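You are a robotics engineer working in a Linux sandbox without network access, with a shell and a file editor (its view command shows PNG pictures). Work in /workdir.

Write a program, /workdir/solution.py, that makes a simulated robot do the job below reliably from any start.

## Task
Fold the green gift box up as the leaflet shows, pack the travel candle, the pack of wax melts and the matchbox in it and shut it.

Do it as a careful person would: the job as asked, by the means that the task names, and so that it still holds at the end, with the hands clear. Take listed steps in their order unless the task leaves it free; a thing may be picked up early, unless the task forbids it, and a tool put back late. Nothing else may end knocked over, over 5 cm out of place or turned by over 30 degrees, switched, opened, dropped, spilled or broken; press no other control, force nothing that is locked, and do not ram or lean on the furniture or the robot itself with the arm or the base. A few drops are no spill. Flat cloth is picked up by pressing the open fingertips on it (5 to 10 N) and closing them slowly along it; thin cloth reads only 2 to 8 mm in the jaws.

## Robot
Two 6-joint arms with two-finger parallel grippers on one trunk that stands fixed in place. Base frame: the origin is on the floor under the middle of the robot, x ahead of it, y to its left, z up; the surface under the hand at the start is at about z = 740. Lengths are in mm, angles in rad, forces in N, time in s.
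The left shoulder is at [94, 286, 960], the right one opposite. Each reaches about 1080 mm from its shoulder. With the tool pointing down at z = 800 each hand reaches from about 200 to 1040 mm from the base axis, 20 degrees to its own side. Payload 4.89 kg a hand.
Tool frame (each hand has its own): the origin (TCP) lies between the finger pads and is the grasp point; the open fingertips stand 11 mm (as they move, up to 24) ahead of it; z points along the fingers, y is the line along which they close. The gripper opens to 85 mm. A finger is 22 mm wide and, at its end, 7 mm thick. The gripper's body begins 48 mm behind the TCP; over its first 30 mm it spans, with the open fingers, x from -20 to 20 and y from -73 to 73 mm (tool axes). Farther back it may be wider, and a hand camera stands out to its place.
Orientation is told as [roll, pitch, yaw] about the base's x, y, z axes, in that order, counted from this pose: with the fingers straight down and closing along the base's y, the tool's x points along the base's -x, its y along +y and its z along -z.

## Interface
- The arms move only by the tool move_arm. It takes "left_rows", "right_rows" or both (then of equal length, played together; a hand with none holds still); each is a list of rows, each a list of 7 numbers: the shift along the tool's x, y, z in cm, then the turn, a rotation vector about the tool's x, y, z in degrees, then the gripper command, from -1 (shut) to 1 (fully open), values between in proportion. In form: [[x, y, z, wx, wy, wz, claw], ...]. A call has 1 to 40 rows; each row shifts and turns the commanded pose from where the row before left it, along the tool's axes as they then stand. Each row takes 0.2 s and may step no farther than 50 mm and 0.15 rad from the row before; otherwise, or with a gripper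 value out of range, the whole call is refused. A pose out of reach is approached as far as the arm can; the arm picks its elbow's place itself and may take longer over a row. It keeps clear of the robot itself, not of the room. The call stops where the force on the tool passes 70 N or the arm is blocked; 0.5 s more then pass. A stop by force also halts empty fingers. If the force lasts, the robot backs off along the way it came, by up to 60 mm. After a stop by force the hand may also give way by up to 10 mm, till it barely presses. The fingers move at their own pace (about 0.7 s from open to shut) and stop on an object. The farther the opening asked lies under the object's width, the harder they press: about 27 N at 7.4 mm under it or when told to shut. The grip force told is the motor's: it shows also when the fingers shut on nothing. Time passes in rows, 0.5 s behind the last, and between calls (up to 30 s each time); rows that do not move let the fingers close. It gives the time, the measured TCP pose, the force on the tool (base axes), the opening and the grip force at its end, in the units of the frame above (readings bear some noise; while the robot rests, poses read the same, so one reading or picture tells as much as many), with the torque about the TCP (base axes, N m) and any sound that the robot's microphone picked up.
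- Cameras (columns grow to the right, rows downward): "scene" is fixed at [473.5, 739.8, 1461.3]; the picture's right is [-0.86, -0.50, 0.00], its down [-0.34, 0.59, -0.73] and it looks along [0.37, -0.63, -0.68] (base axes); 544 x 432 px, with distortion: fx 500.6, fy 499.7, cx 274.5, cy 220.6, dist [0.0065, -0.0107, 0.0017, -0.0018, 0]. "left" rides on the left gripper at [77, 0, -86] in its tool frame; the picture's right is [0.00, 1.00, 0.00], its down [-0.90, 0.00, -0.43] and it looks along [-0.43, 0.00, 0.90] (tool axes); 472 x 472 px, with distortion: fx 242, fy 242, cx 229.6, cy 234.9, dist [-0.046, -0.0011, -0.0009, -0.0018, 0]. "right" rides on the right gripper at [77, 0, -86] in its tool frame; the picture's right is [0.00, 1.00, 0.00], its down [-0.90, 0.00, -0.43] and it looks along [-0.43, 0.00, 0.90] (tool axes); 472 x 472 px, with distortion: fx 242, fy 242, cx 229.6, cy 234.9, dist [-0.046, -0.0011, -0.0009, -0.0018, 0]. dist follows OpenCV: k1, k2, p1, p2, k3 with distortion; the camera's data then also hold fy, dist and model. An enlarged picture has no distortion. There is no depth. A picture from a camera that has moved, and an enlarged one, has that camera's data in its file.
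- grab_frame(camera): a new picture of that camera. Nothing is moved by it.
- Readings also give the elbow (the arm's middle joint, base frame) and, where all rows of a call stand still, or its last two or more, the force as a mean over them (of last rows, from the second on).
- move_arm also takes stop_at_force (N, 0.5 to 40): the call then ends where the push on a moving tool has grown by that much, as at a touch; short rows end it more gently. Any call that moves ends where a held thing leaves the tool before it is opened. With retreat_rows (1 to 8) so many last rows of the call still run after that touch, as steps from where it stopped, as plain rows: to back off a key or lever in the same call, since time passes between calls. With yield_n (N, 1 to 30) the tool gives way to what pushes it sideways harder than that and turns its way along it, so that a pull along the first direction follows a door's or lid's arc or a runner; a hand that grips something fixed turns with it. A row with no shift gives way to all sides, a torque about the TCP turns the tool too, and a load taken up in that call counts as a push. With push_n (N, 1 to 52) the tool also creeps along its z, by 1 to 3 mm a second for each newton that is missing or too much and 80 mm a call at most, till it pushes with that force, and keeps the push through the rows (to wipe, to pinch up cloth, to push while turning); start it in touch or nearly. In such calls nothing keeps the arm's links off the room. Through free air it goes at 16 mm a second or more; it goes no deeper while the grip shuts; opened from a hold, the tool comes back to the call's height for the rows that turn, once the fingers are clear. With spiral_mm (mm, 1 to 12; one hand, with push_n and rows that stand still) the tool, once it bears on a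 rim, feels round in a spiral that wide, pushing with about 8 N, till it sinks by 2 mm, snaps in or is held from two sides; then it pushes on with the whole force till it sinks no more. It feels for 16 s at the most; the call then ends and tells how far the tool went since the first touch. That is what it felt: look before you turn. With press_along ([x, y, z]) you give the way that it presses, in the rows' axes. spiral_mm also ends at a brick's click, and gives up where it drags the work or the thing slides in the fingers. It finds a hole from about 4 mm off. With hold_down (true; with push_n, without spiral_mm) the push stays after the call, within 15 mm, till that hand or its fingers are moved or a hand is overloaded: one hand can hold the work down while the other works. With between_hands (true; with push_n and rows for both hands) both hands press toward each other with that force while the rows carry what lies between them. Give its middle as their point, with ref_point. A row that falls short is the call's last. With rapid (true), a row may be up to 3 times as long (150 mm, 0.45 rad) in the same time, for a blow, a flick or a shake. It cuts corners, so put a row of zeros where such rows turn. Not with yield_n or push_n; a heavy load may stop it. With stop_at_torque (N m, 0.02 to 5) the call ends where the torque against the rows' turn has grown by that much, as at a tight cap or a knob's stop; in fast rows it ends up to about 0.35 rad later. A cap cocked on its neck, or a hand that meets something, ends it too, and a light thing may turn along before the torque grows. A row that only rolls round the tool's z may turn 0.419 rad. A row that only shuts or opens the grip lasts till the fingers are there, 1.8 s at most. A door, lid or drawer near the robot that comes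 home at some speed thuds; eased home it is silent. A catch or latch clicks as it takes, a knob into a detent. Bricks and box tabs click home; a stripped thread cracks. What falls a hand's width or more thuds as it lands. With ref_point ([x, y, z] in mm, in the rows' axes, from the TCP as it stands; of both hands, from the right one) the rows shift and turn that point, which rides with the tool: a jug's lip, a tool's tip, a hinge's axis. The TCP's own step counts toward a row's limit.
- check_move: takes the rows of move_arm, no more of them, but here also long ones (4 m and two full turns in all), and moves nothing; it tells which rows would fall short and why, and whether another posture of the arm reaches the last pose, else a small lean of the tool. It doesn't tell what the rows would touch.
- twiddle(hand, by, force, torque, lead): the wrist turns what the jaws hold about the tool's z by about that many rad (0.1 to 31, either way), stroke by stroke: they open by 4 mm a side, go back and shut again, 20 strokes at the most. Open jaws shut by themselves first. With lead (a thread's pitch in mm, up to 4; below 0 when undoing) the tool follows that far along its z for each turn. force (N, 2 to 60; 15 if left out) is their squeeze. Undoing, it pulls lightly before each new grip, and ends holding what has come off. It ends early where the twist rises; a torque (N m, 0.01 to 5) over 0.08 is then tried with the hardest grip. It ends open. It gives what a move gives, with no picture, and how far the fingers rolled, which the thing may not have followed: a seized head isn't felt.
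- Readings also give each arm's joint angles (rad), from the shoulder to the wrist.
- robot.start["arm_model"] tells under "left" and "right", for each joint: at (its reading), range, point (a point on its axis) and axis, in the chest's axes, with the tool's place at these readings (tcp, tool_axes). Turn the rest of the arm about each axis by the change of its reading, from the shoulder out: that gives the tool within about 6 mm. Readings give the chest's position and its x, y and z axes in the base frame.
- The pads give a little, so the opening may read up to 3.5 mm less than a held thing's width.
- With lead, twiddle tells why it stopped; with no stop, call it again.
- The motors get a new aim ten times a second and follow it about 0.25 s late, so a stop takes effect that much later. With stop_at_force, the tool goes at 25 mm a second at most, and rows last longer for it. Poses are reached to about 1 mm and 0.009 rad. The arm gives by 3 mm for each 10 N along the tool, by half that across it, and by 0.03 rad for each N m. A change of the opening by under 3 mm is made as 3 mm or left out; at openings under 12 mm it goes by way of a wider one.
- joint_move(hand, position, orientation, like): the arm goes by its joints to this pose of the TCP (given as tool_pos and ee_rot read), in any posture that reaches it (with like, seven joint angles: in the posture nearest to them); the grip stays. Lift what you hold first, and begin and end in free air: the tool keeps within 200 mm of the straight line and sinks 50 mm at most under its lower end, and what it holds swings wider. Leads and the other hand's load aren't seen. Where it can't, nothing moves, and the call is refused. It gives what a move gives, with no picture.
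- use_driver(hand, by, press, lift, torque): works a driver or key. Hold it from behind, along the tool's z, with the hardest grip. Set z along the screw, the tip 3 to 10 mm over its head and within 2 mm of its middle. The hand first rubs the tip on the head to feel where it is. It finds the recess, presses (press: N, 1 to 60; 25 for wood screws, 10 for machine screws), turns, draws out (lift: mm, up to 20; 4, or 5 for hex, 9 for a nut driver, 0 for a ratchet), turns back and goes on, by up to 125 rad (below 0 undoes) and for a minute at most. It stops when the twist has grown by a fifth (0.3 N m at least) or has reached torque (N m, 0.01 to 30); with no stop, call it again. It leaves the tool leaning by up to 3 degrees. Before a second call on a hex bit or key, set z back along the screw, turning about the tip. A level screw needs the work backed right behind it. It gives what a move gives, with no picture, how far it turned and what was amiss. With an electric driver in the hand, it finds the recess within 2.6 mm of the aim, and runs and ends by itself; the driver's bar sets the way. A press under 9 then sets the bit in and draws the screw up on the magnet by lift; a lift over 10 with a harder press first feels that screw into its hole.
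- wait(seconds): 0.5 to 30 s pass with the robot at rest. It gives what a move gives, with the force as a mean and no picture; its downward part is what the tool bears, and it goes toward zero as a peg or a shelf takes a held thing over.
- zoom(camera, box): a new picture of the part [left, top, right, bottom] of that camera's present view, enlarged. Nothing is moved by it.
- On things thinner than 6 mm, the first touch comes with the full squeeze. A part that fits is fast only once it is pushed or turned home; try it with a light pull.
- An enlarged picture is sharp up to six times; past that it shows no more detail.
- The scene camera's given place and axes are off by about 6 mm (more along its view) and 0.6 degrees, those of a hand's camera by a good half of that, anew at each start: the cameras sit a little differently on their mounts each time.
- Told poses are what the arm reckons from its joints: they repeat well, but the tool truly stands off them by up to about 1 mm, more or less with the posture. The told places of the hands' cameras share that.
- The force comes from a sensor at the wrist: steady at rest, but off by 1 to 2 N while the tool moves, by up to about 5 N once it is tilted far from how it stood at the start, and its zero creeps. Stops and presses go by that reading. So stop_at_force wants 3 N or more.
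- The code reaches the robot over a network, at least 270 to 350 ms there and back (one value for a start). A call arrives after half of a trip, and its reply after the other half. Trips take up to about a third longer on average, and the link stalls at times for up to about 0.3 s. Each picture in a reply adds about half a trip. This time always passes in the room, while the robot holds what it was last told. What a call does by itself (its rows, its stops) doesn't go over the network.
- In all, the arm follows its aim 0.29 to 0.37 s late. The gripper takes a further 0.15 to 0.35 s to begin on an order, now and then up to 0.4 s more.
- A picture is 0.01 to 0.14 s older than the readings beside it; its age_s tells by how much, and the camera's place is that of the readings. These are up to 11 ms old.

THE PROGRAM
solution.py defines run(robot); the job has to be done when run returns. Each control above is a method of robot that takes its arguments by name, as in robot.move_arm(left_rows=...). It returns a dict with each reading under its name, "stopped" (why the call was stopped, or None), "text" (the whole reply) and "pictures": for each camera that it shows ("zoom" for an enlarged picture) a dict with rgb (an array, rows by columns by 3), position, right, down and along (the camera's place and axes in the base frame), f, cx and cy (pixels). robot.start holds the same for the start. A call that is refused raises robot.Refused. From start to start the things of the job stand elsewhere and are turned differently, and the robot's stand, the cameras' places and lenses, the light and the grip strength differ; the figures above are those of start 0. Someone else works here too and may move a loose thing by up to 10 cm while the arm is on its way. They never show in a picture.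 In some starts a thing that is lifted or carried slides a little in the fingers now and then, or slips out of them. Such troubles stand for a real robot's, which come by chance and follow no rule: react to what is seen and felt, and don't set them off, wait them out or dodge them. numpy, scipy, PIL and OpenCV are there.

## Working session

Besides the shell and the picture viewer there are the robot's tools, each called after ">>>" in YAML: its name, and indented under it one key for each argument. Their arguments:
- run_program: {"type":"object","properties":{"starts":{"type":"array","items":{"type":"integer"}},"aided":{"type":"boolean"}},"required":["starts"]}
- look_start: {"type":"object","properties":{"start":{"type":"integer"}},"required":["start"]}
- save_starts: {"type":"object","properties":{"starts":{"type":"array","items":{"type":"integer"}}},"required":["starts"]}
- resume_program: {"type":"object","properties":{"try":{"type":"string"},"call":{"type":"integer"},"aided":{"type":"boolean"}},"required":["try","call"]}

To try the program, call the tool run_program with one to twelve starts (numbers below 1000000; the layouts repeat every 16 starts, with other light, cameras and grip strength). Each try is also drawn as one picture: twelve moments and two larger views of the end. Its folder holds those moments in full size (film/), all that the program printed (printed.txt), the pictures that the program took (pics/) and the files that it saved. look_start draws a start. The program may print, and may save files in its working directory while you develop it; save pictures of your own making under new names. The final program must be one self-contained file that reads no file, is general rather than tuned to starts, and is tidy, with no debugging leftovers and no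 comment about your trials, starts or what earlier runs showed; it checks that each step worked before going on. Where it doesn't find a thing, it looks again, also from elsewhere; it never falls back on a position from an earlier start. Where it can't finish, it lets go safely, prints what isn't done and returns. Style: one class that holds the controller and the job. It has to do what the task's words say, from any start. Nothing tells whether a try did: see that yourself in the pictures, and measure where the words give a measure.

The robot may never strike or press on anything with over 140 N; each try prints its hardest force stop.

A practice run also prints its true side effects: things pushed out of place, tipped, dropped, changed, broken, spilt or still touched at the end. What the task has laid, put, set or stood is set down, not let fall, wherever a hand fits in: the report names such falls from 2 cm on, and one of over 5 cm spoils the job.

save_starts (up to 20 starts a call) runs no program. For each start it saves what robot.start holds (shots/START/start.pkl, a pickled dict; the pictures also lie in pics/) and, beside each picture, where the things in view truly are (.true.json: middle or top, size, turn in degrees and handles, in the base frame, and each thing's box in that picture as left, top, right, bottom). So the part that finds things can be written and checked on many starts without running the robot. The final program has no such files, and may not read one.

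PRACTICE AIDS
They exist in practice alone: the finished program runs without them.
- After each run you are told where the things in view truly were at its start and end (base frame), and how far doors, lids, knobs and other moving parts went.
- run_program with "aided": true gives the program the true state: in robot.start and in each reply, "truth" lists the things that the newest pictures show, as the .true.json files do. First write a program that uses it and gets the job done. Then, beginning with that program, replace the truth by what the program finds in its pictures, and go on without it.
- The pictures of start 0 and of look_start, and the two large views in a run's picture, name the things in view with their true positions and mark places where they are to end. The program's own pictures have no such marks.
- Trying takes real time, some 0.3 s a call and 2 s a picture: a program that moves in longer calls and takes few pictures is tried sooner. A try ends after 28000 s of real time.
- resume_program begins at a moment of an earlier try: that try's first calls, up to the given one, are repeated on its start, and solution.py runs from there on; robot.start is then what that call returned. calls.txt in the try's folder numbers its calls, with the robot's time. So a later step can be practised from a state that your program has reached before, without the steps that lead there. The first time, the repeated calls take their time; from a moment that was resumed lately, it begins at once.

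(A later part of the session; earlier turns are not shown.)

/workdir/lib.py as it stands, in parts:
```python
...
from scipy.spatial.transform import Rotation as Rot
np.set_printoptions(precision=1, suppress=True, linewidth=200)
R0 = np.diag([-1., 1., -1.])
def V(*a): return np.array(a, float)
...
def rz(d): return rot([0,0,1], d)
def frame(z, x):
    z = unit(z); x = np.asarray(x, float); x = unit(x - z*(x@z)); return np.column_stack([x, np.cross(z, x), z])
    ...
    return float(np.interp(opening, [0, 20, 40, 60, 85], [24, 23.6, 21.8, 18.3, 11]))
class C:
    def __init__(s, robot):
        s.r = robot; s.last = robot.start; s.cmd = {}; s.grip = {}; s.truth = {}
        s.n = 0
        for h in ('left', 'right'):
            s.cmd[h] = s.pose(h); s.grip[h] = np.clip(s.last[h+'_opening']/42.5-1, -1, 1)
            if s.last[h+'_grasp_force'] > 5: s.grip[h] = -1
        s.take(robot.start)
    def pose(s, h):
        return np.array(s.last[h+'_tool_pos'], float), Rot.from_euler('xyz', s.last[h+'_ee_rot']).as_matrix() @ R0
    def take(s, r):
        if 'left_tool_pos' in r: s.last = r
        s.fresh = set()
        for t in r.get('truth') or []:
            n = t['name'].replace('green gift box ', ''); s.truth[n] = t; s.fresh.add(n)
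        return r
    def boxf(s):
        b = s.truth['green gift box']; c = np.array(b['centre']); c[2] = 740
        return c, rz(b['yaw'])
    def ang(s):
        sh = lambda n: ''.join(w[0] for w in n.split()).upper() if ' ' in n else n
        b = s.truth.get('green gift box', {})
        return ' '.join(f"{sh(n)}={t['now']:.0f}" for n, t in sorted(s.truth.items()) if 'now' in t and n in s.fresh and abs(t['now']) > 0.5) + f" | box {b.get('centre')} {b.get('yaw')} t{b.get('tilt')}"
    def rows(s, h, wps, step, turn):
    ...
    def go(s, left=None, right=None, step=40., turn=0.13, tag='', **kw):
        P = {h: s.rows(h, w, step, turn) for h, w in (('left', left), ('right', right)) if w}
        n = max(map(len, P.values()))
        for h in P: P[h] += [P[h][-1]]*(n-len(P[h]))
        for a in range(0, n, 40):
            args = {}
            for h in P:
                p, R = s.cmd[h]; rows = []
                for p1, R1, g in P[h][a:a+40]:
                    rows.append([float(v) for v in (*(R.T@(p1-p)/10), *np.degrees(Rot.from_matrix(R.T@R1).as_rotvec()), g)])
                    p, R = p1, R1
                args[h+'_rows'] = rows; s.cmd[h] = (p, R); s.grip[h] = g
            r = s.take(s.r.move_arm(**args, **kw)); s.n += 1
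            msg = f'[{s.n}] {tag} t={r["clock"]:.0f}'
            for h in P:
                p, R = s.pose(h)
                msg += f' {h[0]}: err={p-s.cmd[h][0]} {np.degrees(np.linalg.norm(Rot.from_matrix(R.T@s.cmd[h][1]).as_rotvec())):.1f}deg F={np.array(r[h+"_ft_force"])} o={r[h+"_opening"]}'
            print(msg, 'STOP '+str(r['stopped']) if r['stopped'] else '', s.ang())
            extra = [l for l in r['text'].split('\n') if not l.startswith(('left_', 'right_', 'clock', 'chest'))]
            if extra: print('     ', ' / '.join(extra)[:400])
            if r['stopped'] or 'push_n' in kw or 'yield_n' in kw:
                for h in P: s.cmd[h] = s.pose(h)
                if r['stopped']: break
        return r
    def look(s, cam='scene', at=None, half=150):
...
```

View /workdir/runs/003_start0/film/11_9s.png

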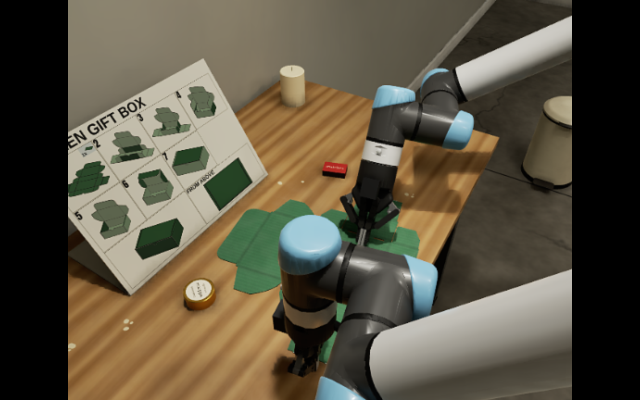

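```bash
cd /workdir; python3 - <<'EOF'
s=open('lib.py').read()
s=s.replace("if not l.startswith(('left_', 'right_', 'clock', 'chest'))]","if not l.startswith(('left_', 'right_', 'clock', 'chest','left joints','right joints','stopped'))]")
s=s.replace("'STOP '+str(r['stopped']) if","'STOP '+str(r['stopped'])[8:75] if")
s=s.replace("np.set_printoptions","import builtins\ndef print(*a):\n    with open('log.txt','a') as f: builtins.print(*a,file=f)\nnp.set_printoptions")
open('lib.py','w').write(s)
EOF
cat > solution.py <<'EOF'
import sys; sys.path.insert(0,'/workdir')
from lib import *
def run(robot):
    c = C(robot)
    o, B = c.boxf()
    W = lambda *p: o + B@V(*p)
    RR = B@frame(V(-np.sin(.6),0,-np.cos(.6)), V(1,0,0))
    RL = B@frame(V(0,0,-1), V(0,-1,0))
    c.go(left=[(W(-235,0,120),RL,-1)], right=[(W(50,0,120)-24*RR[:,2],RR,-1)],tag='above')
    print(c.last['pictures'].keys())
    c.go(right=[(W(50,0,15)-24*RR[:,2],RR,-1)],left=[(W(-228,0,34),RL,-1)])
    c.go(right=[(W(50,0,-5)-24*RR[:,2],RR,-1)],stop_at_force=8,tag='touch r')
    c.go(right=[(c.cmd['right'][0]-V(0,0,3),)],tag='press')
    c.go(left=[(W(-228,0,15),RL,-1)],stop_at_force=4,tag='touch l')
    z=c.cmd['left'][0][2]-740+0.6
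    c.go(left=[(W(-228,0,z),)])
    c.go(left=[(W(-215,0,z),)],stop_at_force=3,tag='edge')
    x=(B.T@(c.cmd['left'][0]-o))[0]; print('edge at',x)
    r=-x-7-90.7-0.5
    for a in (0,2,5,10,15,20,30,45):
        c.go(left=[(W(-90.7-7-r*np.cos(np.radians(a)),0,z+r*np.sin(np.radians(a))),)],step=4,tag=f'a{a}')
        if a in (10,45): c.look(at=W(-100,0,50),half=250)
EOF
```

```text
(no output)
```

>>> run_program:
  starts: [0]
  aided: true

```text
start 0: the program ran to its end; ended at 27 s after 17 calls; force stops 0; side effects: gift box is still touched; picture: runs/004_start0/film.png
truly, at the start (base frame, mm): green gift box middle [723.0, 197.0, 741.0], turned -80.0 degrees; travel candle middle [932.0, 410.0, 753.0], turned -36.0 degrees; green gift box inside top [727.0, 198.0, 742.0], turned -80.0 degrees; pack of wax melts middle [807.0, -87.0, 749.0], turned -152.0 degrees; matchbox middle [899.0, -40.0, 748.0], turned -161.0 degrees; green gift box left front ear middle [624.0, 293.0, 741.0], turned to -0.0 degrees (shut 90.0, open 0.0); green gift box left inner wall middle [692.0, 379.0, 741.0], turned to 0.0 degrees (shut 90.0, open 0.0); green gift box left wall top middle [697.0, 348.0, 741.0], turned to 0.0 degrees (shut 90.0, open 0.0); green gift box left outer wall middle [703.0, 316.0, 741.0], turned to -0.0 degrees (shut 90.0, open 0.0); green gift box front wall middle [641.0, 183.0, 741.0], turned to 0.0 degrees (shut 90.0, open 0.0); green gift box right inner wall middle [754.0, 14.0, 741.0], turned to 0.0 degrees (shut 90.0, open 0.0); green gift box left back ear middle [785.0, 321.0, 741.0], turned to 0.0 degrees (shut 90.0, open 0.0); green gift box right front ear middle [661.0, 73.0, 741.0], turned to -0.0 degrees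 (shut 90.0, open 0.0); green gift box right wall top middle [749.0, 46.0, 741.0], turned to 0.0 degrees (shut 90.0, open 0.0); green gift box right outer wall middle [743.0, 78.0, 741.0], turned to -0.0 degrees (shut 90.0, open 0.0); green gift box back wall middle [805.0, 211.0, 741.0], turned to -0.0 degrees (shut 90.0, open 0.0)
truly, at the end (base frame, mm): green gift box middle [725.0, 192.0, 741.0], turned -80.0 degrees; travel candle middle [932.0, 410.0, 753.0], turned -36.0 degrees; pack of wax melts middle [807.0, -87.0, 749.0], turned -152.0 degrees; green gift box right outer wall middle [746.0, 73.0, 741.0], turned to -0.0 degrees (shut 90.0, open 0.0); green gift box right wall top middle [752.0, 41.0, 741.0], turned to 0.0 degrees (shut 90.0, open 0.0); green gift box right front ear middle [664.0, 68.0, 741.0], turned to 0.0 degrees (shut 90.0, open 0.0); green gift box right back ear middle [825.0, 96.0, 741.0], turned to 0.0 degrees (shut 90.0, open 0.0); green gift box front wall middle [643.0, 178.0, 741.0], turned to 0.0 degrees (shut 90.0, open 0.0); green gift box left inner wall middle [693.0, 374.0, 742.0], turned to 0.0 degrees (shut 90.0, open 0.0); green gift box back wall middle [807.0, 207.0, 741.0], turned to -0.0 degrees (shut 90.0, open 0.0); green gift box left wall top middle [698.0, 343.0, 742.0], turned to 0.2 degrees (shut 90.0, open 0.0); green gift box left outer wall middle [704.0, 311.0, 741.0], turned to 0.6 degrees (shut 90.0, open 0.0); green gift box right inner wall middle [757.0, 10.0, 741.0], turned to -0.0 degrees (shut 90.0, open 0.0); green gift box left front ear middle [625.0, 288.0, 741.0], turned to 0.0 degrees (shut 90.0, open 0.0); green gift box left back ear middle [786.0, 317.0, 741.0], turned to 0.0 degrees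 (shut 90.0, open 0.0); green gift box right lid wing middle [908.0, 118.0, 741.0], turned to 0.0 degrees (shut 90.0, open 0.0)
truly, parts that move: green gift box left front ear turns from 90 (shut) to 0 (open) degrees: -0 at the start, -0 to -0 on the way, 0 at the end; green gift box left inner wall turns from 90 (shut) to 0 (open) degrees: 0 at the start, 0 to 0 on the way, 0 at the end; green gift box left wall top turns from 90 (shut) to 0 (open) degrees: 0 at the start, 0 to 0.2 on the way, 0.2 at the end; green gift box left outer wall turns from 90 (shut) to 0 (open) degrees: -0 at the start, -0 to 0.7 on the way, 0.6 at the end; green gift box front wall turns from 90 (shut) to 0 (open) degrees: 0 at the start, 0 to 0 on the way, 0 at the end; green gift box right inner wall turns from 90 (shut) to 0 (open) degrees: 0 at the start, 0 to 0 on the way, -0 at the end; green gift box left back ear turns from 90 (shut) to 0 (open) degrees: 0 at the start, 0 to 0 on the way, 0 at the end; green gift box right front ear turns from 90 (shut) to 0 (open) degrees: -0 at the start, -0 to -0 on the way, 0 at the end
```

```bash
cd /workdir; d=$(ls -d runs/* | tail -1); ls $d; cat $d/log.txt log.txt
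```

```text
calls.txt
film
film.png
log.txt
pics
printed.txt
solution.py
[1] above t=4 l: err=[-0.6  0.7 -0.3] 0.2deg F=[-0.1  0.   0.7] o=0.0 r: err=[-0.4  0.5  0.4] 0.2deg F=[-0.5 -3.1 -0.4] o=0.0   | box [723.0, 197.0, 741.0] -80.0 t0
dict_keys([])
[2]  t=5 l: err=[0.2 0.8 0. ] 0.2deg F=[ 0.1  0.2 -0.2] o=0.0 r: err=[0.3 0.3 0.5] 0.1deg F=[-0.5 -2.5 -0.3] o=0.0   | box [723.0, 197.0, 741.0] -80.0 t0
[3] touch r t=7 r: err=[ 0.4  0.4 13.1] 0.1deg F=[-0.4 -2.3  0.3] o=0.0 STOP in row 1 (right hand): the force on the tool changed by as much as   | box [723.0, 197.0, 741.0] -80.0 t0
[4] press t=8 r: err=[-0.1  0.   2.8] 0.1deg F=[-2.3 -3.1  5. ] o=0.0   | box [723.0, 197.0, 741.0] -80.0 t0
[5] touch l t=10 l: err=[-0.5  0.8  8.7] 0.2deg F=[ 0.5 -0.1  0.8] o=0.0 STOP in row 1 (left hand): the force on the tool changed by as much as w  | box [723.0, 197.0, 741.0] -80.0 t0
[6]  t=11 l: err=[-0.1 -0.3 -0.5] 0.1deg F=[0.  0.  0.1] o=0.0   | box [723.0, 197.0, 741.0] -80.0 t0
[7] edge t=13 l: err=[ 0.1  0.8 -0.5] 0.1deg F=[-0.2  1.   0.2] o=0.0   | box [725.0, 193.0, 741.0] -80.0 t0
edge at -214.99999999999994
[8] a0 t=14 l: err=[ 0.6  0.4 -0.3] 0.1deg F=[-0.6  0.9  0.6] o=0.0   | box [725.0, 192.0, 741.0] -80.0 t0
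[9] a2 t=15 l: err=[ 0.3  0.3 -0.7] 0.1deg F=[0.  0.6 0.2] o=0.0  LOW=1 | box [725.0, 192.0, 741.0] -80.0 t0
[10] a5 t=17 l: err=[-0.3  0.3  0. ] 0.1deg F=[-0.2  0.3 -0.3] o=0.0  LOW=1 | box [725.0, 192.0, 741.0] -80.0 t0
[11] a10 t=18 l: err=[ 0.2 -0.2 -0.4] 0.1deg F=[0.1 0.4 0.2] o=0.0  LOW=1 | box [725.0, 192.0, 741.0] -80.0 t0
[12] look LOW=1 | box [725.0, 192.0, 741.0] -80.0 t0
[13] a15 t=20 l: err=[-0.2 -0.1  0.3] 0.1deg F=[-0.1 -0.3 -0.2] o=0.0  LOW=1 | box [725.0, 192.0, 741.0] -80.0 t0
[14] a20 t=22 l: err=[-0.1 -0.2 -0.2] 0.1deg F=[-0.1  0.3 -0.2] o=0.0  LOW=1 | box [725.0, 192.0, 741.0] -80.0 t0
[15] a30 t=24 l: err=[-0.2  0.8 -0.3] 0.1deg F=[0.  0.3 0.1] o=0.0  LOW=1 | box [725.0, 192.0, 741.0] -80.0 t0
[16] a45 t=27 l: err=[-0.2  0.4  0. ] 0.1deg F=[ 0.1  0.1 -0.2] o=0.0  LOW=1 | box [725.0, 192.0, 741.0] -80.0 t0
[17] look LOW=1 | box [725.0, 192.0, 741.0] -80.0 t0cat: log.txt: No such file or directory
```

```bash
cd /workdir; python3 - <<'EOF'
s=open('lib.py').read()
s=s.replace("""            print(msg,""","""            for h in ('left','right'):
                if h not in P and np.linalg.norm(r[h+'_ft_force'])>3.5: msg += f' ({h[0]} F={np.array(r[h+"_ft_force"])})'
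            print(msg,""")
s=s.replace("""f' {h[0]}: err={p-s.cmd[h][0]} {np.degrees(np.linalg.norm(Rot.from_matrix(R.T@s.cmd[h][1]).as_rotvec())):.1f}deg F={np.array(r[h+"_ft_force"])} o={r[h+"_opening"]}'""",
"""f' {h[0]}:' + (f' err={p-s.cmd[h][0]}' if np.linalg.norm(p-s.cmd[h][0])>1.2 else '') + (f' {e:.1f}deg' if (e:=np.degrees(np.linalg.norm(Rot.from_matrix(R.T@s.cmd[h][1]).as_rotvec())))>.8 else '') + f' F={np.array(r[h+"_ft_force"])}' + (f' o={r[h+"_opening"]}' if 0.3<r[h+"_opening"]<84 else '')""")
s=s.replace("""f" | box {b.get('centre')} {b.get('yaw')} t{b.get('tilt')}\"""","""s.boxmsg()""")
s=s.replace("""    def rows(""","""    def boxmsg(s):
        b = s.truth.get('green gift box', {}); m = f" | box {b.get('centre')} {b.get('yaw')} t{b.get('tilt')}"
        if m == getattr(s, 'bm', ''): return ''
        s.bm = m; return m
    def rows(""")
open('lib.py','w').write(s)
EOF
cat > solution.py <<'EOF'
import sys; sys.path.insert(0,'/workdir')
from lib import *
def run(robot):
    c = C(robot)
    o, B = c.boxf()
    W = lambda *p: o + B@V(*p)
    RR = B@frame(V(-np.sin(.6),0,-np.cos(.6)), V(1,0,0))
    RL = B@frame(V(0,0,-1), V(0,-1,0))
    c.go(left=[(W(-235,0,120),RL,-1)], right=[(W(50,0,120)-24*RR[:,2],RR,-1)],tag='above')
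    c.go(right=[(W(50,0,12)-24*RR[:,2],RR,-1)],left=[(W(-228,0,34),RL,-1)])
    c.go(right=[(None,)]*3,push_n=15,press_along=list(RR.T@V(0,0,-1)),hold_down=True,tag='press')
    c.go(left=[(W(-228,0,15),RL,-1)],stop_at_force=4,tag='touch l')
    z=c.cmd['left'][0][2]-740+0.6
    c.go(left=[(W(-228,0,z),)])
    c.go(left=[(W(-215,0,z),)],stop_at_force=3,tag='edge')
    x=(B.T@(c.cmd['left'][0]-o))[0]; print('edge at',x)
    r=-x-7-90.7-0.5
    for a in (0,2,5,10,15,20,30,45):
        c.go(left=[(W(-90.7-7-r*np.cos(np.radians(a)),0,z+r*np.sin(np.radians(a))),)],step=4,tag=f'a{a}')
        if a in (10,45): c.look(at=W(-100,0,50),half=250)
EOF
cat > lg <<'EOF'
#!/bin/bash
d=$(ls -d /workdir/runs/* | tail -1); echo $d; cat $d/log.txt | tail -${1:-200}
EOF
chmod +x lg
```

```text
(no output)
```

>>> run_program:
  starts: [0]
  aided: true

```text
start 0: the program ran to its end; ended at 26 s after 16 calls; force stops 0; side effects: gift box is still touched; picture: runs/005_start0/film.png
truly, at the start (base frame, mm): green gift box middle [723.0, 197.0, 741.0], turned -80.0 degrees; travel candle middle [932.0, 410.0, 753.0], turned -36.0 degrees; green gift box inside top [727.0, 198.0, 742.0], turned -80.0 degrees; pack of wax melts middle [807.0, -87.0, 749.0], turned -152.0 degrees; matchbox middle [899.0, -40.0, 748.0], turned -161.0 degrees; green gift box left front ear middle [624.0, 293.0, 741.0], turned to -0.0 degrees (shut 90.0, open 0.0); green gift box left inner wall middle [692.0, 379.0, 741.0], turned to 0.0 degrees (shut 90.0, open 0.0); green gift box left wall top middle [697.0, 348.0, 741.0], turned to 0.0 degrees (shut 90.0, open 0.0); green gift box left outer wall middle [703.0, 316.0, 741.0], turned to -0.0 degrees (shut 90.0,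 open 0.0); green gift box front wall middle [641.0, 183.0, 741.0], turned to 0.0 degrees (shut 90.0, open 0.0); green gift box right inner wall middle [754.0, 14.0, 741.0], turned to 0.0 degrees (shut 90.0, open 0.0); green gift box left back ear middle [785.0, 321.0, 741.0], turned to 0.0 degrees (shut 90.0, open 0.0); green gift box right front ear middle [661.0, 73.0, 741.0], turned to -0.0 degrees (shut 90.0, open 0.0); green gift box right wall top middle [749.0, 46.0, 741.0], turned to 0.0 degrees (shut 90.0, open 0.0); green gift box right outer wall middle [743.0, 78.0, 741.0], turned to -0.0 degrees (shut 90.0, open 0.0); green gift box back wall middle [805.0, 211.0, 741.0], turned to -0.0 degrees (shut 90.0, open 0.0)
truly, at the end (base frame, mm): green gift box middle [723.0, 197.0, 741.0], turned -80.0 degrees; travel candle middle [932.0, 410.0, 753.0], turned -36.0 degrees; pack of wax melts middle [807.0, -87.0, 749.0], turned -152.0 degrees; green gift box right outer wall middle [744.0, 78.0, 741.0], turned to 0.0 degrees (shut 90.0, open 0.0); green gift box right wall top middle [749.0, 46.0, 741.0], turned to -0.0 degrees (shut 90.0, open 0.0); green gift box right back ear middle [823.0, 101.0, 741.0], turned to 0.0 degrees (shut 90.0, open 0.0); green gift box right front ear middle [662.0, 73.0, 741.0], turned to 0.0 degrees (shut 90.0, open 0.0); green gift box back wall middle [806.0, 211.0, 741.0], turned to 0.0 degrees (shut 90.0, open 0.0); green gift box left inner wall middle [692.0, 379.0, 741.0], turned to 0.5 degrees (shut 90.0, open 0.0); green gift box front wall middle [641.0, 183.0, 741.0], turned to 0.0 degrees (shut 90.0, open 0.0); green gift box left wall top middle [697.0, 348.0, 741.0], turned to 0.3 degrees (shut 90.0,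 open 0.0); green gift box right inner wall middle [755.0, 15.0, 741.0], turned to -0.0 degrees (shut 90.0, open 0.0); green gift box left outer wall middle [703.0, 316.0, 741.0], turned to 0.0 degrees (shut 90.0, open 0.0); green gift box left front ear middle [624.0, 293.0, 741.0], turned to 0.0 degrees (shut 90.0, open 0.0); green gift box left back ear middle [785.0, 321.0, 741.0], turned to 0.0 degrees (shut 90.0, open 0.0); green gift box right lid wing middle [906.0, 122.0, 741.0], turned to 0.0 degrees (shut 90.0, open 0.0)
truly, parts that move: green gift box left front ear turns from 90 (shut) to 0 (open) degrees: -0 at the start, -0 to -0 on the way, 0 at the end; green gift box left inner wall turns from 90 (shut) to 0 (open) degrees: 0 at the start, 0 to 4 on the way, 0.5 at the end; green gift box left wall top turns from 90 (shut) to 0 (open) degrees: 0 at the start, 0 to 4.3 on the way, 0.3 at the end; green gift box left outer wall turns from 90 (shut) to 0 (open) degrees: -0 at the start, -0 to 5.5 on the way, 0 at the end; green gift box front wall turns from 90 (shut) to 0 (open) degrees: 0 at the start, 0 to 0 on the way, 0 at the end; green gift box right inner wall turns from 90 (shut) to 0 (open) degrees: 0 at the start, 0 to 0 on the way, -0 at the end; green gift box left back ear turns from 90 (shut) to 0 (open) degrees: 0 at the start, 0 to 0 on the way, 0 at the end; green gift box right front ear turns from 90 (shut) to 0 (open) degrees: -0 at the start, -0 to -0 on the way, 0 at the end
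```

```bash
/workdir/lg
```

```text
/workdir/runs/005_start0
[1] above t=4 l: F=[0.1 0.  0.6] r: F=[-0.6 -2.7 -0.5]   | box [723.0, 197.0, 741.0] -80.0 t0
[2]  t=5 l: F=[0.  0.3 0. ] r: F=[-0.3 -2.7 -1. ]  
[3] press t=7 r: err=[ 0.4  0.4 -4.3] F=[-4.  -3.5 18.3]  
[4] touch l t=9 l: err=[-0.5  0.5  8.7] F=[0.  0.3 0.5] (r F=[-2.7 -2.8 13.7]) STOP in row 1 (left hand): the force on the tool changed by as much as w 
[5]  t=10 l: F=[0.4 0.4 0.2] (r F=[-2.8 -2.3 13.8])  
[6] edge t=12 l: err=[-1.1  4.4  0.8] F=[0.3 1.5 0.2] (r F=[-5.3 -4.2 15.6]) STOP in row 1 (left hand): the force on the tool changed by as much as w 
edge at -219.48504544834827
[7] a0 t=13 l: F=[-0.7  2.9  1.2] (r F=[-5.7 -4.9 15.8])  
[8] a2 t=14 l: F=[-0.3  2.7 -0.2] (r F=[-6.  -4.4 16.3])  LIW=1 LOW=1 LWT=1
[9] a5 t=16 l: F=[-1.   2.4 -0.3] (r F=[-5.8 -4.4 15.8])  LIW=3 LOW=2 LWT=3
[10] a10 t=17 l: F=[-0.5  1.8 -0.2] (r F=[-3.2 -2.5 15.6])  LIW=4 LOW=6 LWT=4
[11] look LIW=4 LOW=6 LWT=4
[12] a15 t=19 l: err=[ 0.2  0.8 -1.3] F=[-0.1 -0.1  0.2] (r F=[-3.4 -3.  15.2])  
[13] a20 t=21 l: F=[0.  0.5 0.2] (r F=[-3.1 -2.9 15.7])  
[14] a30 t=23 l: F=[-0.1 -0.1 -0.3] (r F=[-3.4 -2.5 15.5])  
[15] a45 t=26 l: F=[ 0.3  0.2 -0.1] (r F=[-2.7 -2.4 15.4])  
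[16] look 
```

```bash
cd /workdir; cat > solution.py <<'EOF'
import sys; sys.path.insert(0,'/workdir')
from lib import *
def run(robot):
    c = C(robot)
    o, B = c.boxf()
    W = lambda *p: o + B@V(*p)
    RR = B@frame(V(-np.sin(.7),0,-np.cos(.7)), V(1,0,0))
    RL = B@frame(V(0,0,-1), V(-1,0,0))
    X=-45
    c.go(left=[(W(X,-126,120),RL,-1)], right=[(W(60,10,120)-24*RR[:,2],RR,-1)],tag='above')
    c.go(right=[(W(60,10,12)-24*RR[:,2],RR,-1)],left=[(W(X,-126,34),RL,-1)])
    c.go(right=[(None,)]*3,push_n=20,press_along=list(RR.T@V(0,0,-1)),hold_down=True,tag='press')
    c.go(left=[(W(X,-126,15),RL,-1)],stop_at_force=4,tag='touch l')
    z=c.cmd['left'][0][2]-740+0.4
    c.go(left=[(W(X,-126,z),)])
    c.go(left=[(W(X,-110,z),)],stop_at_force=3,tag='edge')
    y=(B.T@(c.cmd['left'][0]-o))[1]; print('edge at',y)
    r=-y-7-53.6-0.7
    P=lambda a,r:(W(X,-53.6-7-r*np.cos(np.radians(a)),z+r*np.sin(np.radians(a))),)
    c.go(left=[P(a,r) for a in (0,3,6,10,15,20)],step=5,tag='20')
    c.go(left=[P(a,r-(a-20)*.1) for a in (25,30,35,40,45)],step=5,tag='45')
    c.go(left=[P(a,r-2.5-(a-45)*.3) for a in (50,55,60)],step=5,tag='60')
    c.go(left=[(W(X,-120,z+25),)],tag='release')
    for yy,zz in ((-75,30),(-61,30),(-45,28),(-30,25),(-20,15),(-10,8)):
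        c.go(left=[(W(X,-100,z+zz),),(W(X,yy,z+zz),)],step=10,tag=f'push {yy}')
        c.go(left=[(W(X,-120,z+zz),)],step=20,tag='release')
    c.take(robot.wait(seconds=10)); print(c.ang())
    c.take(robot.wait(seconds=30)); print(c.ang())
    c.look(at=W(-0,-50,50),half=200)
EOF
```

```text
(no output)
```

>>> run_program:
  starts: [0]
  aided: true

```text
start 0: the program ran to its end; ended at 90 s after 25 calls; force stops 0; side effects: gift box is still touched; picture: runs/006_start0/film.png
truly, at the start (base frame, mm): green gift box middle [723.0, 197.0, 741.0], turned -80.0 degrees; travel candle middle [932.0, 410.0, 753.0], turned -36.0 degrees; green gift box inside top [727.0, 198.0, 742.0], turned -80.0 degrees; pack of wax melts middle [807.0, -87.0, 749.0], turned -152.0 degrees; matchbox middle [899.0, -40.0, 748.0], turned -161.0 degrees; green gift box left front ear middle [624.0, 293.0, 741.0], turned to -0.0 degrees (shut 90.0, open 0.0); green gift box left inner wall middle [692.0, 379.0, 741.0], turned to 0.0 degrees (shut 90.0, open 0.0); green gift box left wall top middle [697.0, 348.0, 741.0], turned to 0.0 degrees (shut 90.0, open 0.0); green gift box left outer wall middle [703.0, 316.0, 741.0], turned to -0.0 degrees (shut 90.0, open 0.0); green gift box front wall middle [641.0, 183.0, 741.0], turned to 0.0 degrees (shut 90.0, open 0.0); green gift box right inner wall middle [754.0, 14.0, 741.0], turned to 0.0 degrees (shut 90.0, open 0.0); green gift box left back ear middle [785.0, 321.0, 741.0], turned to 0.0 degrees (shut 90.0, open 0.0); green gift box right front ear middle [661.0, 73.0, 741.0], turned to -0.0 degrees (shut 90.0, open 0.0); green gift box right wall top middle [749.0, 46.0, 741.0], turned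 to 0.0 degrees (shut 90.0, open 0.0); green gift box right outer wall middle [743.0, 78.0, 741.0], turned to -0.0 degrees (shut 90.0, open 0.0); green gift box back wall middle [805.0, 211.0, 741.0], turned to -0.0 degrees (shut 90.0, open 0.0)
truly, at the end (base frame, mm): green gift box middle [724.0, 197.0, 741.0], turned -80.0 degrees; travel candle middle [932.0, 410.0, 753.0], turned -36.0 degrees; green gift box inside top [728.0, 198.0, 742.0], turned -80.0 degrees; pack of wax melts middle [807.0, -87.0, 749.0], turned -152.0 degrees; matchbox middle [899.0, -40.0, 748.0], turned -161.0 degrees; green gift box right outer wall middle [745.0, 78.0, 741.0], turned to 0.0 degrees (shut 90.0, open 0.0); green gift box front wall middle [642.0, 183.0, 741.0], turned to 0.0 degrees (shut 90.0, open 0.0); green gift box left front ear middle [624.0, 293.0, 741.0], turned to -0.0 degrees (shut 90.0, open 0.0); green gift box right wall top middle [750.0, 46.0, 741.0], turned to -0.0 degrees (shut 90.0, open 0.0); green gift box right back ear middle [824.0, 101.0, 741.0], turned to 0.0 degrees (shut 90.0, open 0.0); green gift box right front ear middle [663.0, 73.0, 741.0], turned to 0.0 degrees (shut 90.0, open 0.0); green gift box back wall middle [806.0, 212.0, 741.0], turned to 0.0 degrees (shut 90.0, open 0.0); green gift box right inner wall middle [756.0, 15.0, 741.0], turned to -0.0 degrees (shut 90.0, open 0.0); green gift box left outer wall middle [703.0, 316.0, 741.0], turned to 0.0 degrees (shut 90.0, open 0.0); green gift box right lid wing middle [907.0, 123.0, 741.0], turned to 0.0 degrees (shut 90.0, open 0.0); green gift box left wall top middle [698.0, 348.0, 741.0], turned to -0.0 degrees (shut 90.0, open 0.0)
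truly, parts that move: green gift box left front ear turns from 90 (shut) to 0 (open) degrees: -0 at the start, -0 to -0 on the way, -0 at the end; green gift box left inner wall turns from 90 (shut) to 0 (open) degrees: 0 at the start, 0 to 0 on the way, 0 at the end; green gift box left wall top turns from 90 (shut) to 0 (open) degrees: 0 at the start, 0 to 0 on the way, -0 at the end; green gift box left outer wall turns from 90 (shut) to 0 (open) degrees: -0 at the start, -0 to -0 on the way, 0 at the end; green gift box front wall turns from 90 (shut) to 0 (open) degrees: 0 at the start, 0 to 0 on the way, 0 at the end; green gift box right inner wall turns from 90 (shut) to 0 (open) degrees: 0 at the start, 0 to 0 on the way, -0 at the end; green gift box left back ear turns from 90 (shut) to 0 (open) degrees: 0 at the start, 0 to 0 on the way, 0 at the end; green gift box right front ear turns from 90 (shut) to 0 (open) degrees: -0 at the start, -0 to -0 on the way, 0 at the end
```

```bash
/workdir/lg
```

```text
/workdir/runs/006_start0
[1] above t=4 l: F=[0.3 0.3 0.2] r: F=[-0.9 -3.2 -0.5]   | box [723.0, 197.0, 741.0] -80.0 t0
[2]  t=6 l: F=[0.  0.1 0.2] r: F=[-0.9 -2.9 -1. ]  
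[3] press t=7 r: err=[-0.1 -0.  -3.7] F=[-6.8 -5.2 20.4]  
[4] touch l t=9 l: err=[-1.   0.1  8.8] F=[-0.2  0.3  0.1] (r F=[-7.  -5.2 21. ]) STOP in row 1 (left hand): the force on the tool changed by as much as w 
[5]  t=10 l: F=[0.5 0.1 0.4] (r F=[-6.9 -5.  21.3])  
[6] edge t=12 l: err=[-7.4 -0.9  1.4] F=[1.7 0.3 2.8] (r F=[-6.1 -4.4 20.7]) STOP in row 1 (left hand): the force on the tool changed by as much as w 
edge at -117.40410677970127
[7] 20 t=14 l: err=[-1.5 -0.4 -1.5] F=[0.  0.2 0. ] (r F=[-6.3 -4.7 21.3])  
[8] 45 t=16 l: err=[-1.4 -0.3 -1.7] F=[-0.1  0.  -0.2] (r F=[-6.1 -4.7 21.1])  
[9] 60 t=17 l: err=[-1.2 -0.6 -1.9] F=[-0.4  0.1 -0.2] (r F=[-6.1 -4.9 21. ])  
[10] release t=18 l: err=[-0.9 -0.3 -1.2] F=[0.3 0.1 0.1] (r F=[-6.  -4.5 21. ])  
[11] push -75 t=21 l: err=[-1.3 -0.2 -1.6] F=[-0.1 -0.2  0.4] (r F=[-6.3 -4.5 21.1])  
[12] release t=22 l: err=[-1.2 -0.8 -1.8] F=[-0.2  0.4  0.3] (r F=[-5.8 -4.5 20.8])  
[13] push -61 t=24 l: err=[-1.5 -0.1 -1. ] F=[0.2 0.  0.4] (r F=[-6.4 -4.7 21.2])  
[14] release t=27 l: err=[-1.1  0.1 -2.2] F=[ 0.4  0.5 -0.2] (r F=[-6.1 -4.3 21.1])  
[15] push -45 t=30 l: err=[-0.4 -0.  -1.8] F=[-0.4  0.1  0. ] (r F=[-6.  -4.3 20.9])   | box [724.0, 197.0, 741.0] -80.0 t0
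[16] release t=32 l: err=[-0.8  0.1 -2. ] F=[0.1 0.5 0. ] (r F=[-5.5 -4.4 20.4])  
[17] push -30 t=35 l: err=[-0.9  0.5 -2.1] F=[-0.2  0.4  0.5] (r F=[-5.4 -4.  21.2])  
[18] release t=37 l: err=[-0.7  1.5 -2.3] F=[0.  0.2 0.3] (r F=[-5.4 -4.4 21. ])  
[19] push -20 t=40 l: err=[-1.2  1.  -2.3] F=[0.1 0.3 0.5] (r F=[-5.4 -4.2 20.8])  
[20] release t=42 l: err=[-0.7  1.5 -2.3] F=[ 0.   0.  -0.1] (r F=[-5.3 -4.2 21. ])  
[21] push -10 t=45 l: err=[-0.7  1.6 -2. ] F=[0.2 0.  0.4] (r F=[-5.  -4.3 20.9])  
[22] release t=47 l: err=[-0.7  1.9 -2.4] F=[-0.1  0.2  0.1] (r F=[-4.7 -4.3 20.4])  


[23] look 
```

```bash
cd /workdir; python3 - <<'EOF'
s=open('lib.py').read()
s=s.replace("""            args = {}
""","""            args = {}; before = dict(s.cmd)
""")
s=s.replace("""                for h in P: s.cmd[h] = s.pose(h)
""","""                for h in P:
                    q = s.pose(h)[0]
                    if r['stopped']:
                        m = re.search(r'row (\\d+)', r['stopped']); k = int(m.group(1)) if m else 1
                        seq = [before[h]]+[x[:2] for x in P[h][a:a+40]]; (pa, Ra), (pb, Rb) = seq[k-1], seq[k]
                        d = pb-pa; t = float(np.clip((q-pa)@d/max(d@d, 1e-9), -1, 1))
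                        s.cmd[h] = (pa+t*d, Ra@Rot.from_rotvec(max(t,0)*Rot.from_matrix(Ra.T@Rb).as_rotvec()).as_matrix())
                    else:
                        s.cmd[h] = (q, s.cmd[h][1])
""")
s=s.replace("import builtins","import builtins, re")
s=s.replace("for h in ('left','right'):\n                if h not in P","for h in ('left','right'):\n                if s.verbose and h not in P").replace("class C:","class C:\n    verbose = False")
open('lib.py','w').write(s)
EOF
cat > solution.py <<'EOF'
import sys; sys.path.insert(0,'/workdir')
from lib import *
def run(robot):
    c = C(robot)
    o, B = c.boxf()
    W = lambda *p: o + B@V(*p)
    L = lambda h: B.T@(c.pose(h)[0]-o)
    RR = B@frame(V(-np.sin(.7),0,-np.cos(.7)), V(1,0,0))
    RL = B@frame(V(0,0,-1), V(-1,0,0))
    X=-45
    c.go(left=[(W(X,-126,120),RL,-1)], right=[(W(60,10,120)-24*RR[:,2],RR,-1)],tag='above')
    c.go(right=[(W(60,10,12)-24*RR[:,2],RR,-1)],left=[(W(X,-126,34),RL,-1)])
    c.go(right=[(None,)]*3,push_n=20,press_along=list(RR.T@V(0,0,-1)),hold_down=True,tag='press')
    c.go(left=[(W(X,-126,15),RL,-1)],stop_at_force=4,tag='touch l')
    z=c.cmd['left'][0][2]-740-0.2
    for y in (-123,-121,-120,-119):
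        c.go(left=[(W(X,y,z),)]); print(L('left'))
    r=119-7-53.6
    P=lambda a,r:(W(X,-53.6-7-r*np.cos(np.radians(a)),z+r*np.sin(np.radians(a))),)
    c.go(left=[P(a,r) for a in (0,3,6,10,15,20)],step=5,tag='20'); print(L('left'))
    c.go(left=[P(a,r-(a-20)*.1) for a in (25,30,35,40,45)],step=5,tag='45')
    c.go(left=[P(a,r-2.5-(a-45)*.3) for a in (50,55,60)],step=5,tag='60')
    c.go(left=[(W(X,-120,z+25),)],tag='release')
    for yy,zz in ((-75,30),(-61,30),(-45,28),(-30,25),(-20,15),(-10,8)):
        c.go(left=[(W(X,-100,z+zz),),(W(X,yy,z+zz),)],step=10,tag=f'push {yy}')
        c.go(left=[(W(X,-120,z+zz),)],step=20,tag='release')
    c.take(robot.wait(seconds=10)); print(c.ang())
    c.take(robot.wait(seconds=30)); print(c.ang())
    c.look(at=W(-0,-50,50),half=200)
EOF
```

```text
(no output)
```

>>> run_program:
  starts: [0]
  aided: true

```text
start 0: the program ran to its end; ended at 93 s after 27 calls; force stops 0; side effects: gift box is still touched; picture: runs/007_start0/film.png
truly, at the start (base frame, mm): green gift box middle [723.0, 197.0, 741.0], turned -80.0 degrees; travel candle middle [932.0, 410.0, 753.0], turned -36.0 degrees; green gift box inside top [727.0, 198.0, 742.0], turned -80.0 degrees; pack of wax melts middle [807.0, -87.0, 749.0], turned -152.0 degrees; matchbox middle [899.0, -40.0, 748.0], turned -161.0 degrees; green gift box left front ear middle [624.0, 293.0, 741.0], turned to -0.0 degrees (shut 90.0, open 0.0); green gift box left inner wall middle [692.0, 379.0, 741.0], turned to 0.0 degrees (shut 90.0, open 0.0); green gift box left wall top middle [697.0, 348.0, 741.0], turned to 0.0 degrees (shut 90.0, open 0.0); green gift box left outer wall middle [703.0, 316.0, 741.0], turned to -0.0 degrees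 (shut 90.0, open 0.0); green gift box front wall middle [641.0, 183.0, 741.0], turned to 0.0 degrees (shut 90.0, open 0.0); green gift box right inner wall middle [754.0, 14.0, 741.0], turned to 0.0 degrees (shut 90.0, open 0.0); green gift box left back ear middle [785.0, 321.0, 741.0], turned to 0.0 degrees (shut 90.0, open 0.0); green gift box right front ear middle [661.0, 73.0, 741.0], turned to -0.0 degrees (shut 90.0, open 0.0); green gift box right wall top middle [749.0, 46.0, 741.0], turned to 0.0 degrees (shut 90.0, open 0.0); green gift box right outer wall middle [743.0, 78.0, 741.0], turned to -0.0 degrees (shut 90.0, open 0.0); green gift box back wall middle [805.0, 211.0, 741.0], turned to -0.0 degrees (shut 90.0, open 0.0)
truly, at the end (base frame, mm): green gift box middle [724.0, 197.0, 741.0], turned -80.0 degrees; travel candle middle [932.0, 410.0, 753.0], turned -36.0 degrees; green gift box inside top [728.0, 198.0, 742.0], turned -80.0 degrees; pack of wax melts middle [807.0, -87.0, 749.0], turned -152.0 degrees; matchbox middle [899.0, -40.0, 748.0], turned -161.0 degrees; green gift box right outer wall middle [745.0, 78.0, 741.0], turned to 0.0 degrees (shut 90.0, open 0.0); green gift box front wall middle [642.0, 183.0, 741.0], turned to 0.0 degrees (shut 90.0, open 0.0); green gift box right wall top middle [750.0, 46.0, 741.0], turned to -0.0 degrees (shut 90.0, open 0.0); green gift box left front ear middle [624.0, 293.0, 741.0], turned to -0.0 degrees (shut 90.0, open 0.0); green gift box right back ear middle [824.0, 101.0, 741.0], turned to 0.0 degrees (shut 90.0, open 0.0); green gift box right front ear middle [663.0, 73.0, 741.0], turned to 0.0 degrees (shut 90.0, open 0.0); green gift box back wall middle [806.0, 212.0, 741.0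], turned to 0.0 degrees (shut 90.0, open 0.0); green gift box right inner wall middle [756.0, 15.0, 741.0], turned to -0.0 degrees (shut 90.0, open 0.0); green gift box left outer wall middle [703.0, 316.0, 741.0], turned to -0.0 degrees (shut 90.0, open 0.0); green gift box right lid wing middle [907.0, 123.0, 741.0], turned to 0.0 degrees (shut 90.0, open 0.0); green gift box left wall top middle [698.0, 348.0, 741.0], turned to -0.0 degrees (shut 90.0, open 0.0)
truly, parts that move: green gift box left front ear turns from 90 (shut) to 0 (open) degrees: -0 at the start, -0 to -0 on the way, -0 at the end; green gift box left inner wall turns from 90 (shut) to 0 (open) degrees: 0 at the start, 0 to 0 on the way, 0 at the end; green gift box left wall top turns from 90 (shut) to 0 (open) degrees: 0 at the start, 0 to 0 on the way, -0 at the end; green gift box left outer wall turns from 90 (shut) to 0 (open) degrees: -0 at the start, -0 to -0 on the way, -0 at the end; green gift box front wall turns from 90 (shut) to 0 (open) degrees: 0 at the start, 0 to 0 on the way, 0 at the end; green gift box right inner wall turns from 90 (shut) to 0 (open) degrees: 0 at the start, 0 to 0 on the way, -0 at the end; green gift box left back ear turns from 90 (shut) to 0 (open) degrees: 0 at the start, 0 to 0 on the way, -0 at the end; green gift box right front ear turns from 90 (shut) to 0 (open) degrees: -0 at the start, -0 to -0 on the way, 0 at the end
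```

```bash
/workdir/lg
```

```text
/workdir/runs/007_start0
[1] above t=4 l: F=[0.2 0.5 0.3] r: F=[-0.8 -3.3 -0.6]   | box [723.0, 197.0, 741.0] -80.0 t0
[2]  t=6 l: F=[-0.1  0.2  0.4] r: F=[-0.9 -3.  -0.4]  
[3] press t=7 r: err=[ 0.4  0.4 -3.7] F=[-6.5 -4.9 18.6]  
[4] touch l t=9 l: err=[-0.5 -0.1  8.8] F=[-0.3  0.2  0.5] STOP in row 1 (left hand): the force on the tool changed by as much as w 
[5]  t=10 l: F=[-0.4  0.   1.1]  
[ -45.2 -123.5   23.7]
[6]  t=11 l: F=[-1.  -0.3  2.1]  
[ -44.9 -121.7   24. ]
[7]  t=12 l: F=[-1.  -0.6  2.1]  
[ -45.6 -120.3   23.8]
[8]  t=14 l: F=[-1.3  1.2  2.2]  
[ -45.4 -119.5   23.7]
[9] 20 t=16 l: F=[-0.2  0.5 -0.4]  
[ -45.1 -115.4   43. ]
[10] 45 t=19 l: F=[-0.1  0.2  0.1]  
[11] 60 t=21 l: F=[-0.2 -0.1  0.4]  
[12] release t=22 l: F=[-0.1  0.3  0.3]  
[13] push -75 t=24 l: F=[ 0.1 -0.2  0.3]  
[14] release t=26 l: F=[0.3 0.  0.1]  
[15] push -61 t=28 l: F=[0.1 0.  0.2]  
[16] release t=30 l: F=[0.6 0.  0.3]  
[17] push -45 t=32 l: F=[-0.3  0.3  0.2]   | box [724.0, 197.0, 741.0] -80.0 t0
[18] release t=34 l: F=[-0.1  0.4  0.3]  
[19] push -30 t=37 l: F=[-0.5  0.   0.5]  
[20] release t=39 l: F=[-0.1  0.3  0.2]  
[21] push -20 t=42 l: F=[0. 0. 0.]  
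[22] release t=45 l: F=[-0.3  0.   0.1]  
[23] push -10 t=48 l: F=[-0.3 -0.5 -0.3]  
[24] release t=50 l: F=[ 0.3 -0.2  0.6]  


[25] look 
```

```bash
cd /workdir; cat > solution.py <<'EOF'
import sys; sys.path.insert(0,'/workdir')
from lib import *
import pickle
def run(robot):
    c = C(robot)
    P=V(600,120,900)
    # right camera looks horizontally along +y
    a=np.arcsin(.43)
    RR=frame(V(0,np.cos(a),np.sin(a)), V(0,0,1))
    cam=V(600,-300,1000)
    out=[]
    c.go(left=[(P,R0,-1)],right=[(cam-RR@V(77,0,-86),RR,1)])
    for R,g in ((R0,-1),(rz(90)@R0,-1),(rz(90)@R0,1),(rz(90)@R0,0)):
        c.go(left=[(P,R,g),(None,),(None,),(None,)])
        r=robot.zoom(camera='right',box=[110,70,350,310]); out.append((c.pose('left'),r['pictures']['zoom']))
    c.go(right=[(V(600,-60,900)-RR@V(77,0,-86),RR,1)])
    for R,g in ((R0,-1),(rz(90)@R0,-1),(rz(90)@R0,1),(rz(90)@R0,0)):
        c.go(left=[(P,R,g),(None,),(None,),(None,)])
        r=robot.zoom(camera='right',box=[140,120,320,300]); out.append((c.pose('left'),r['pictures']['zoom']))
    pickle.dump(out,open('hand.pkl','wb'))
EOF
```

```text
(no output)
```

>>> run_program:
  starts: [0]

```text
start 0: the program ran to its end; ended at 36 s after 18 calls; force stops 0; side effects: none; picture: runs/008_start0/film.png
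truly, at the start (base frame, mm): green gift box middle [723.0, 197.0, 741.0], turned -80.0 degrees; travel candle middle [932.0, 410.0, 753.0], turned -36.0 degrees; green gift box inside top [727.0, 198.0, 742.0], turned -80.0 degrees; pack of wax melts middle [807.0, -87.0, 749.0], turned -152.0 degrees; matchbox middle [899.0, -40.0, 748.0], turned -161.0 degrees; green gift box left front ear middle [624.0, 293.0, 741.0], turned to -0.0 degrees (shut 90.0, open 0.0); green gift box left inner wall middle [692.0, 379.0, 741.0], turned to 0.0 degrees (shut 90.0, open 0.0); green gift box left wall top middle [697.0, 348.0, 741.0], turned to 0.0 degrees (shut 90.0, open 0.0); green gift box left outer wall middle [703.0, 316.0, 741.0], turned to -0.0 degrees (shut 90.0, open 0.0); green gift box front wall middle [641.0, 183.0, 741.0], turned to 0.0 degrees (shut 90.0, open 0.0); green gift box right inner wall middle [754.0, 14.0, 741.0], turned to 0.0 degrees (shut 90.0, open 0.0); green gift box left back ear middle [785.0, 321.0, 741.0], turned to 0.0 degrees (shut 90.0, open 0.0); green gift box right front ear middle [661.0, 73.0, 741.0], turned to -0.0 degrees (shut 90.0, open 0.0); green gift box right wall top middle [749.0, 46.0, 741.0], turned to 0.0 degrees (shut 90.0, open 0.0); green gift box right outer wall middle [743.0, 78.0, 741.0], turned to -0.0 degrees (shut 90.0, open 0.0); green gift box back wall middle [805.0, 211.0, 741.0], turned to -0.0 degrees (shut 90.0, open 0.0)
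truly, at the end (base frame, mm): green gift box middle [723.0, 197.0, 741.0], turned -80.0 degrees; travel candle middle [932.0, 410.0, 753.0], turned -36.0 degrees; green gift box inside top [727.0, 198.0, 742.0], turned -80.0 degrees; pack of wax melts middle [807.0, -87.0, 749.0], turned -152.0 degrees; matchbox middle [899.0, -40.0, 748.0], turned -161.0 degrees; green gift box front wall middle [641.0, 183.0, 741.0], turned to 0.0 degrees (shut 90.0, open 0.0); green gift box right front ear middle [661.0, 73.0, 741.0], turned to -0.0 degrees (shut 90.0, open 0.0); green gift box right outer wall middle [743.0, 78.0, 741.0], turned to -0.0 degrees (shut 90.0, open 0.0); green gift box right wall top middle [749.0, 46.0, 741.0], turned to 0.0 degrees (shut 90.0, open 0.0); green gift box left front ear middle [624.0, 293.0, 741.0], turned to -0.0 degrees (shut 90.0, open 0.0); green gift box right inner wall middle [754.0, 14.0, 741.0], turned to 0.0 degrees (shut 90.0, open 0.0); green gift box left outer wall middle [703.0, 316.0, 741.0], turned to -0.0 degrees (shut 90.0, open 0.0); green gift box right back ear middle [823.0, 100.0, 741.0], turned to 0.0 degrees (shut 90.0, open 0.0); green gift box back wall middle [805.0, 211.0, 741.0], turned to -0.0 degrees (shut 90.0, open 0.0); green gift box left wall top middle [697.0, 348.0, 741.0], turned to 0.0 degrees (shut 90.0, open 0.0); green gift box left back ear middle [785.0, 321.0, 741.0], turned to 0.0 degrees (shut 90.0, open 0.0)
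truly, parts that move: green gift box left front ear turns from 90 (shut) to 0 (open) degrees: -0 at the start, -0 to -0 on the way, -0 at the end; green gift box left inner wall turns from 90 (shut) to 0 (open) degrees: 0 at the start, 0 to 0 on the way, 0 at the end; green gift box left wall top turns from 90 (shut) to 0 (open) degrees: 0 at the start, 0 to 0 on the way, 0 at the end; green gift box left outer wall turns from 90 (shut) to 0 (open) degrees: -0 at the start, -0 to -0 on the way, -0 at the end; green gift box front wall turns from 90 (shut) to 0 (open) degrees: 0 at the start, 0 to 0 on the way, 0 at the end; green gift box right inner wall turns from 90 (shut) to 0 (open) degrees: 0 at the start, 0 to 0 on the way, 0 at the end; green gift box left back ear turns from 90 (shut) to 0 (open) degrees: 0 at the start, 0 to 0 on the way, 0 at the end; green gift box right front ear turns from 90 (shut) to 0 (open) degrees: -0 at the start, -0 to -0 on the way, -0 at the end
```

```bash
cd /workdir; ./lg | cut -c1-150; cat > /tmp/h.py <<'EOF'
import pickle,glob,numpy as np,cv2
out=pickle.load(open(sorted(glob.glob('runs/*/hand.pkl'))[-1],'rb'))
ims=[]
for i,((p,R),c) in enumerate(out):
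    im=(255*(c['rgb']/255.)**.5).astype(np.uint8).copy()
    def pr(q):
        d=q-c['position']; return (int(c['cx']+c['f']*(d@c['right'])/(d@c['along'])),int(c['cy']+c['f']*(d@c['down'])/(d@c['along'])))
    s=50 if i<4 else 20
    for k in range(-8,9):
        for j in range(-8,9):
            cv2.circle(im,pr(p+np.array([k*s,0,j*s])),1,(255,0,0) if k or j else (0,255,0),-1)
    ims.append(im)
cv2.imwrite('/tmp/a.png',np.vstack([np.hstack(ims[:3]),np.hstack(ims[4:7])])[:,:,::-1])
EOF
python3 /tmp/h.py
```

```text
/workdir/runs/008_start0
[1]  t=5 l: F=[ 0.1 -0.3  0.2] r: F=[-1.8 -7.9 -0.3]   | box None None tNone
[2]  t=6 l: F=[0.  0.1 0.3]  
[3]  t=11 l: F=[0.3 0.2 0.1]  
[4]  t=14 l: F=[0.4 0.1 0.3]  
[5]  t=17 l: F=[0.2 0.2 0.1] o=42.6  
[6]  t=20 r: err=[   0.4 -104.6   46.3] F=[-1.6 -6.9 -0.2] STOP in row 6 (right hand): the arm was blocked; the commanded pose is n 
      the right forearm leant on something, up to 51 N / stops so far: 1
[7]  t=24 l: F=[0.2 0.2 0.1]  
      the right forearm leant on something, up to 14 N / stops so far: 1
[8]  t=29 l: err=[-0.7  1.2 -0.1] F=[0.1 0.4 0.1]  
      the right forearm leant on something, up to 11 N / stops so far: 1
[9]  t=32 l: F=[0.2 0.4 0.1]  
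      the right forearm leant on something, up to 10 N / stops so far: 1
[10]  t=35 l: err=[-0.5  1.  -0.6] F=[0.1 0.2 0.3] o=42.6  
      the right forearm leant on something, up to 10 N / stops so far: 1
```

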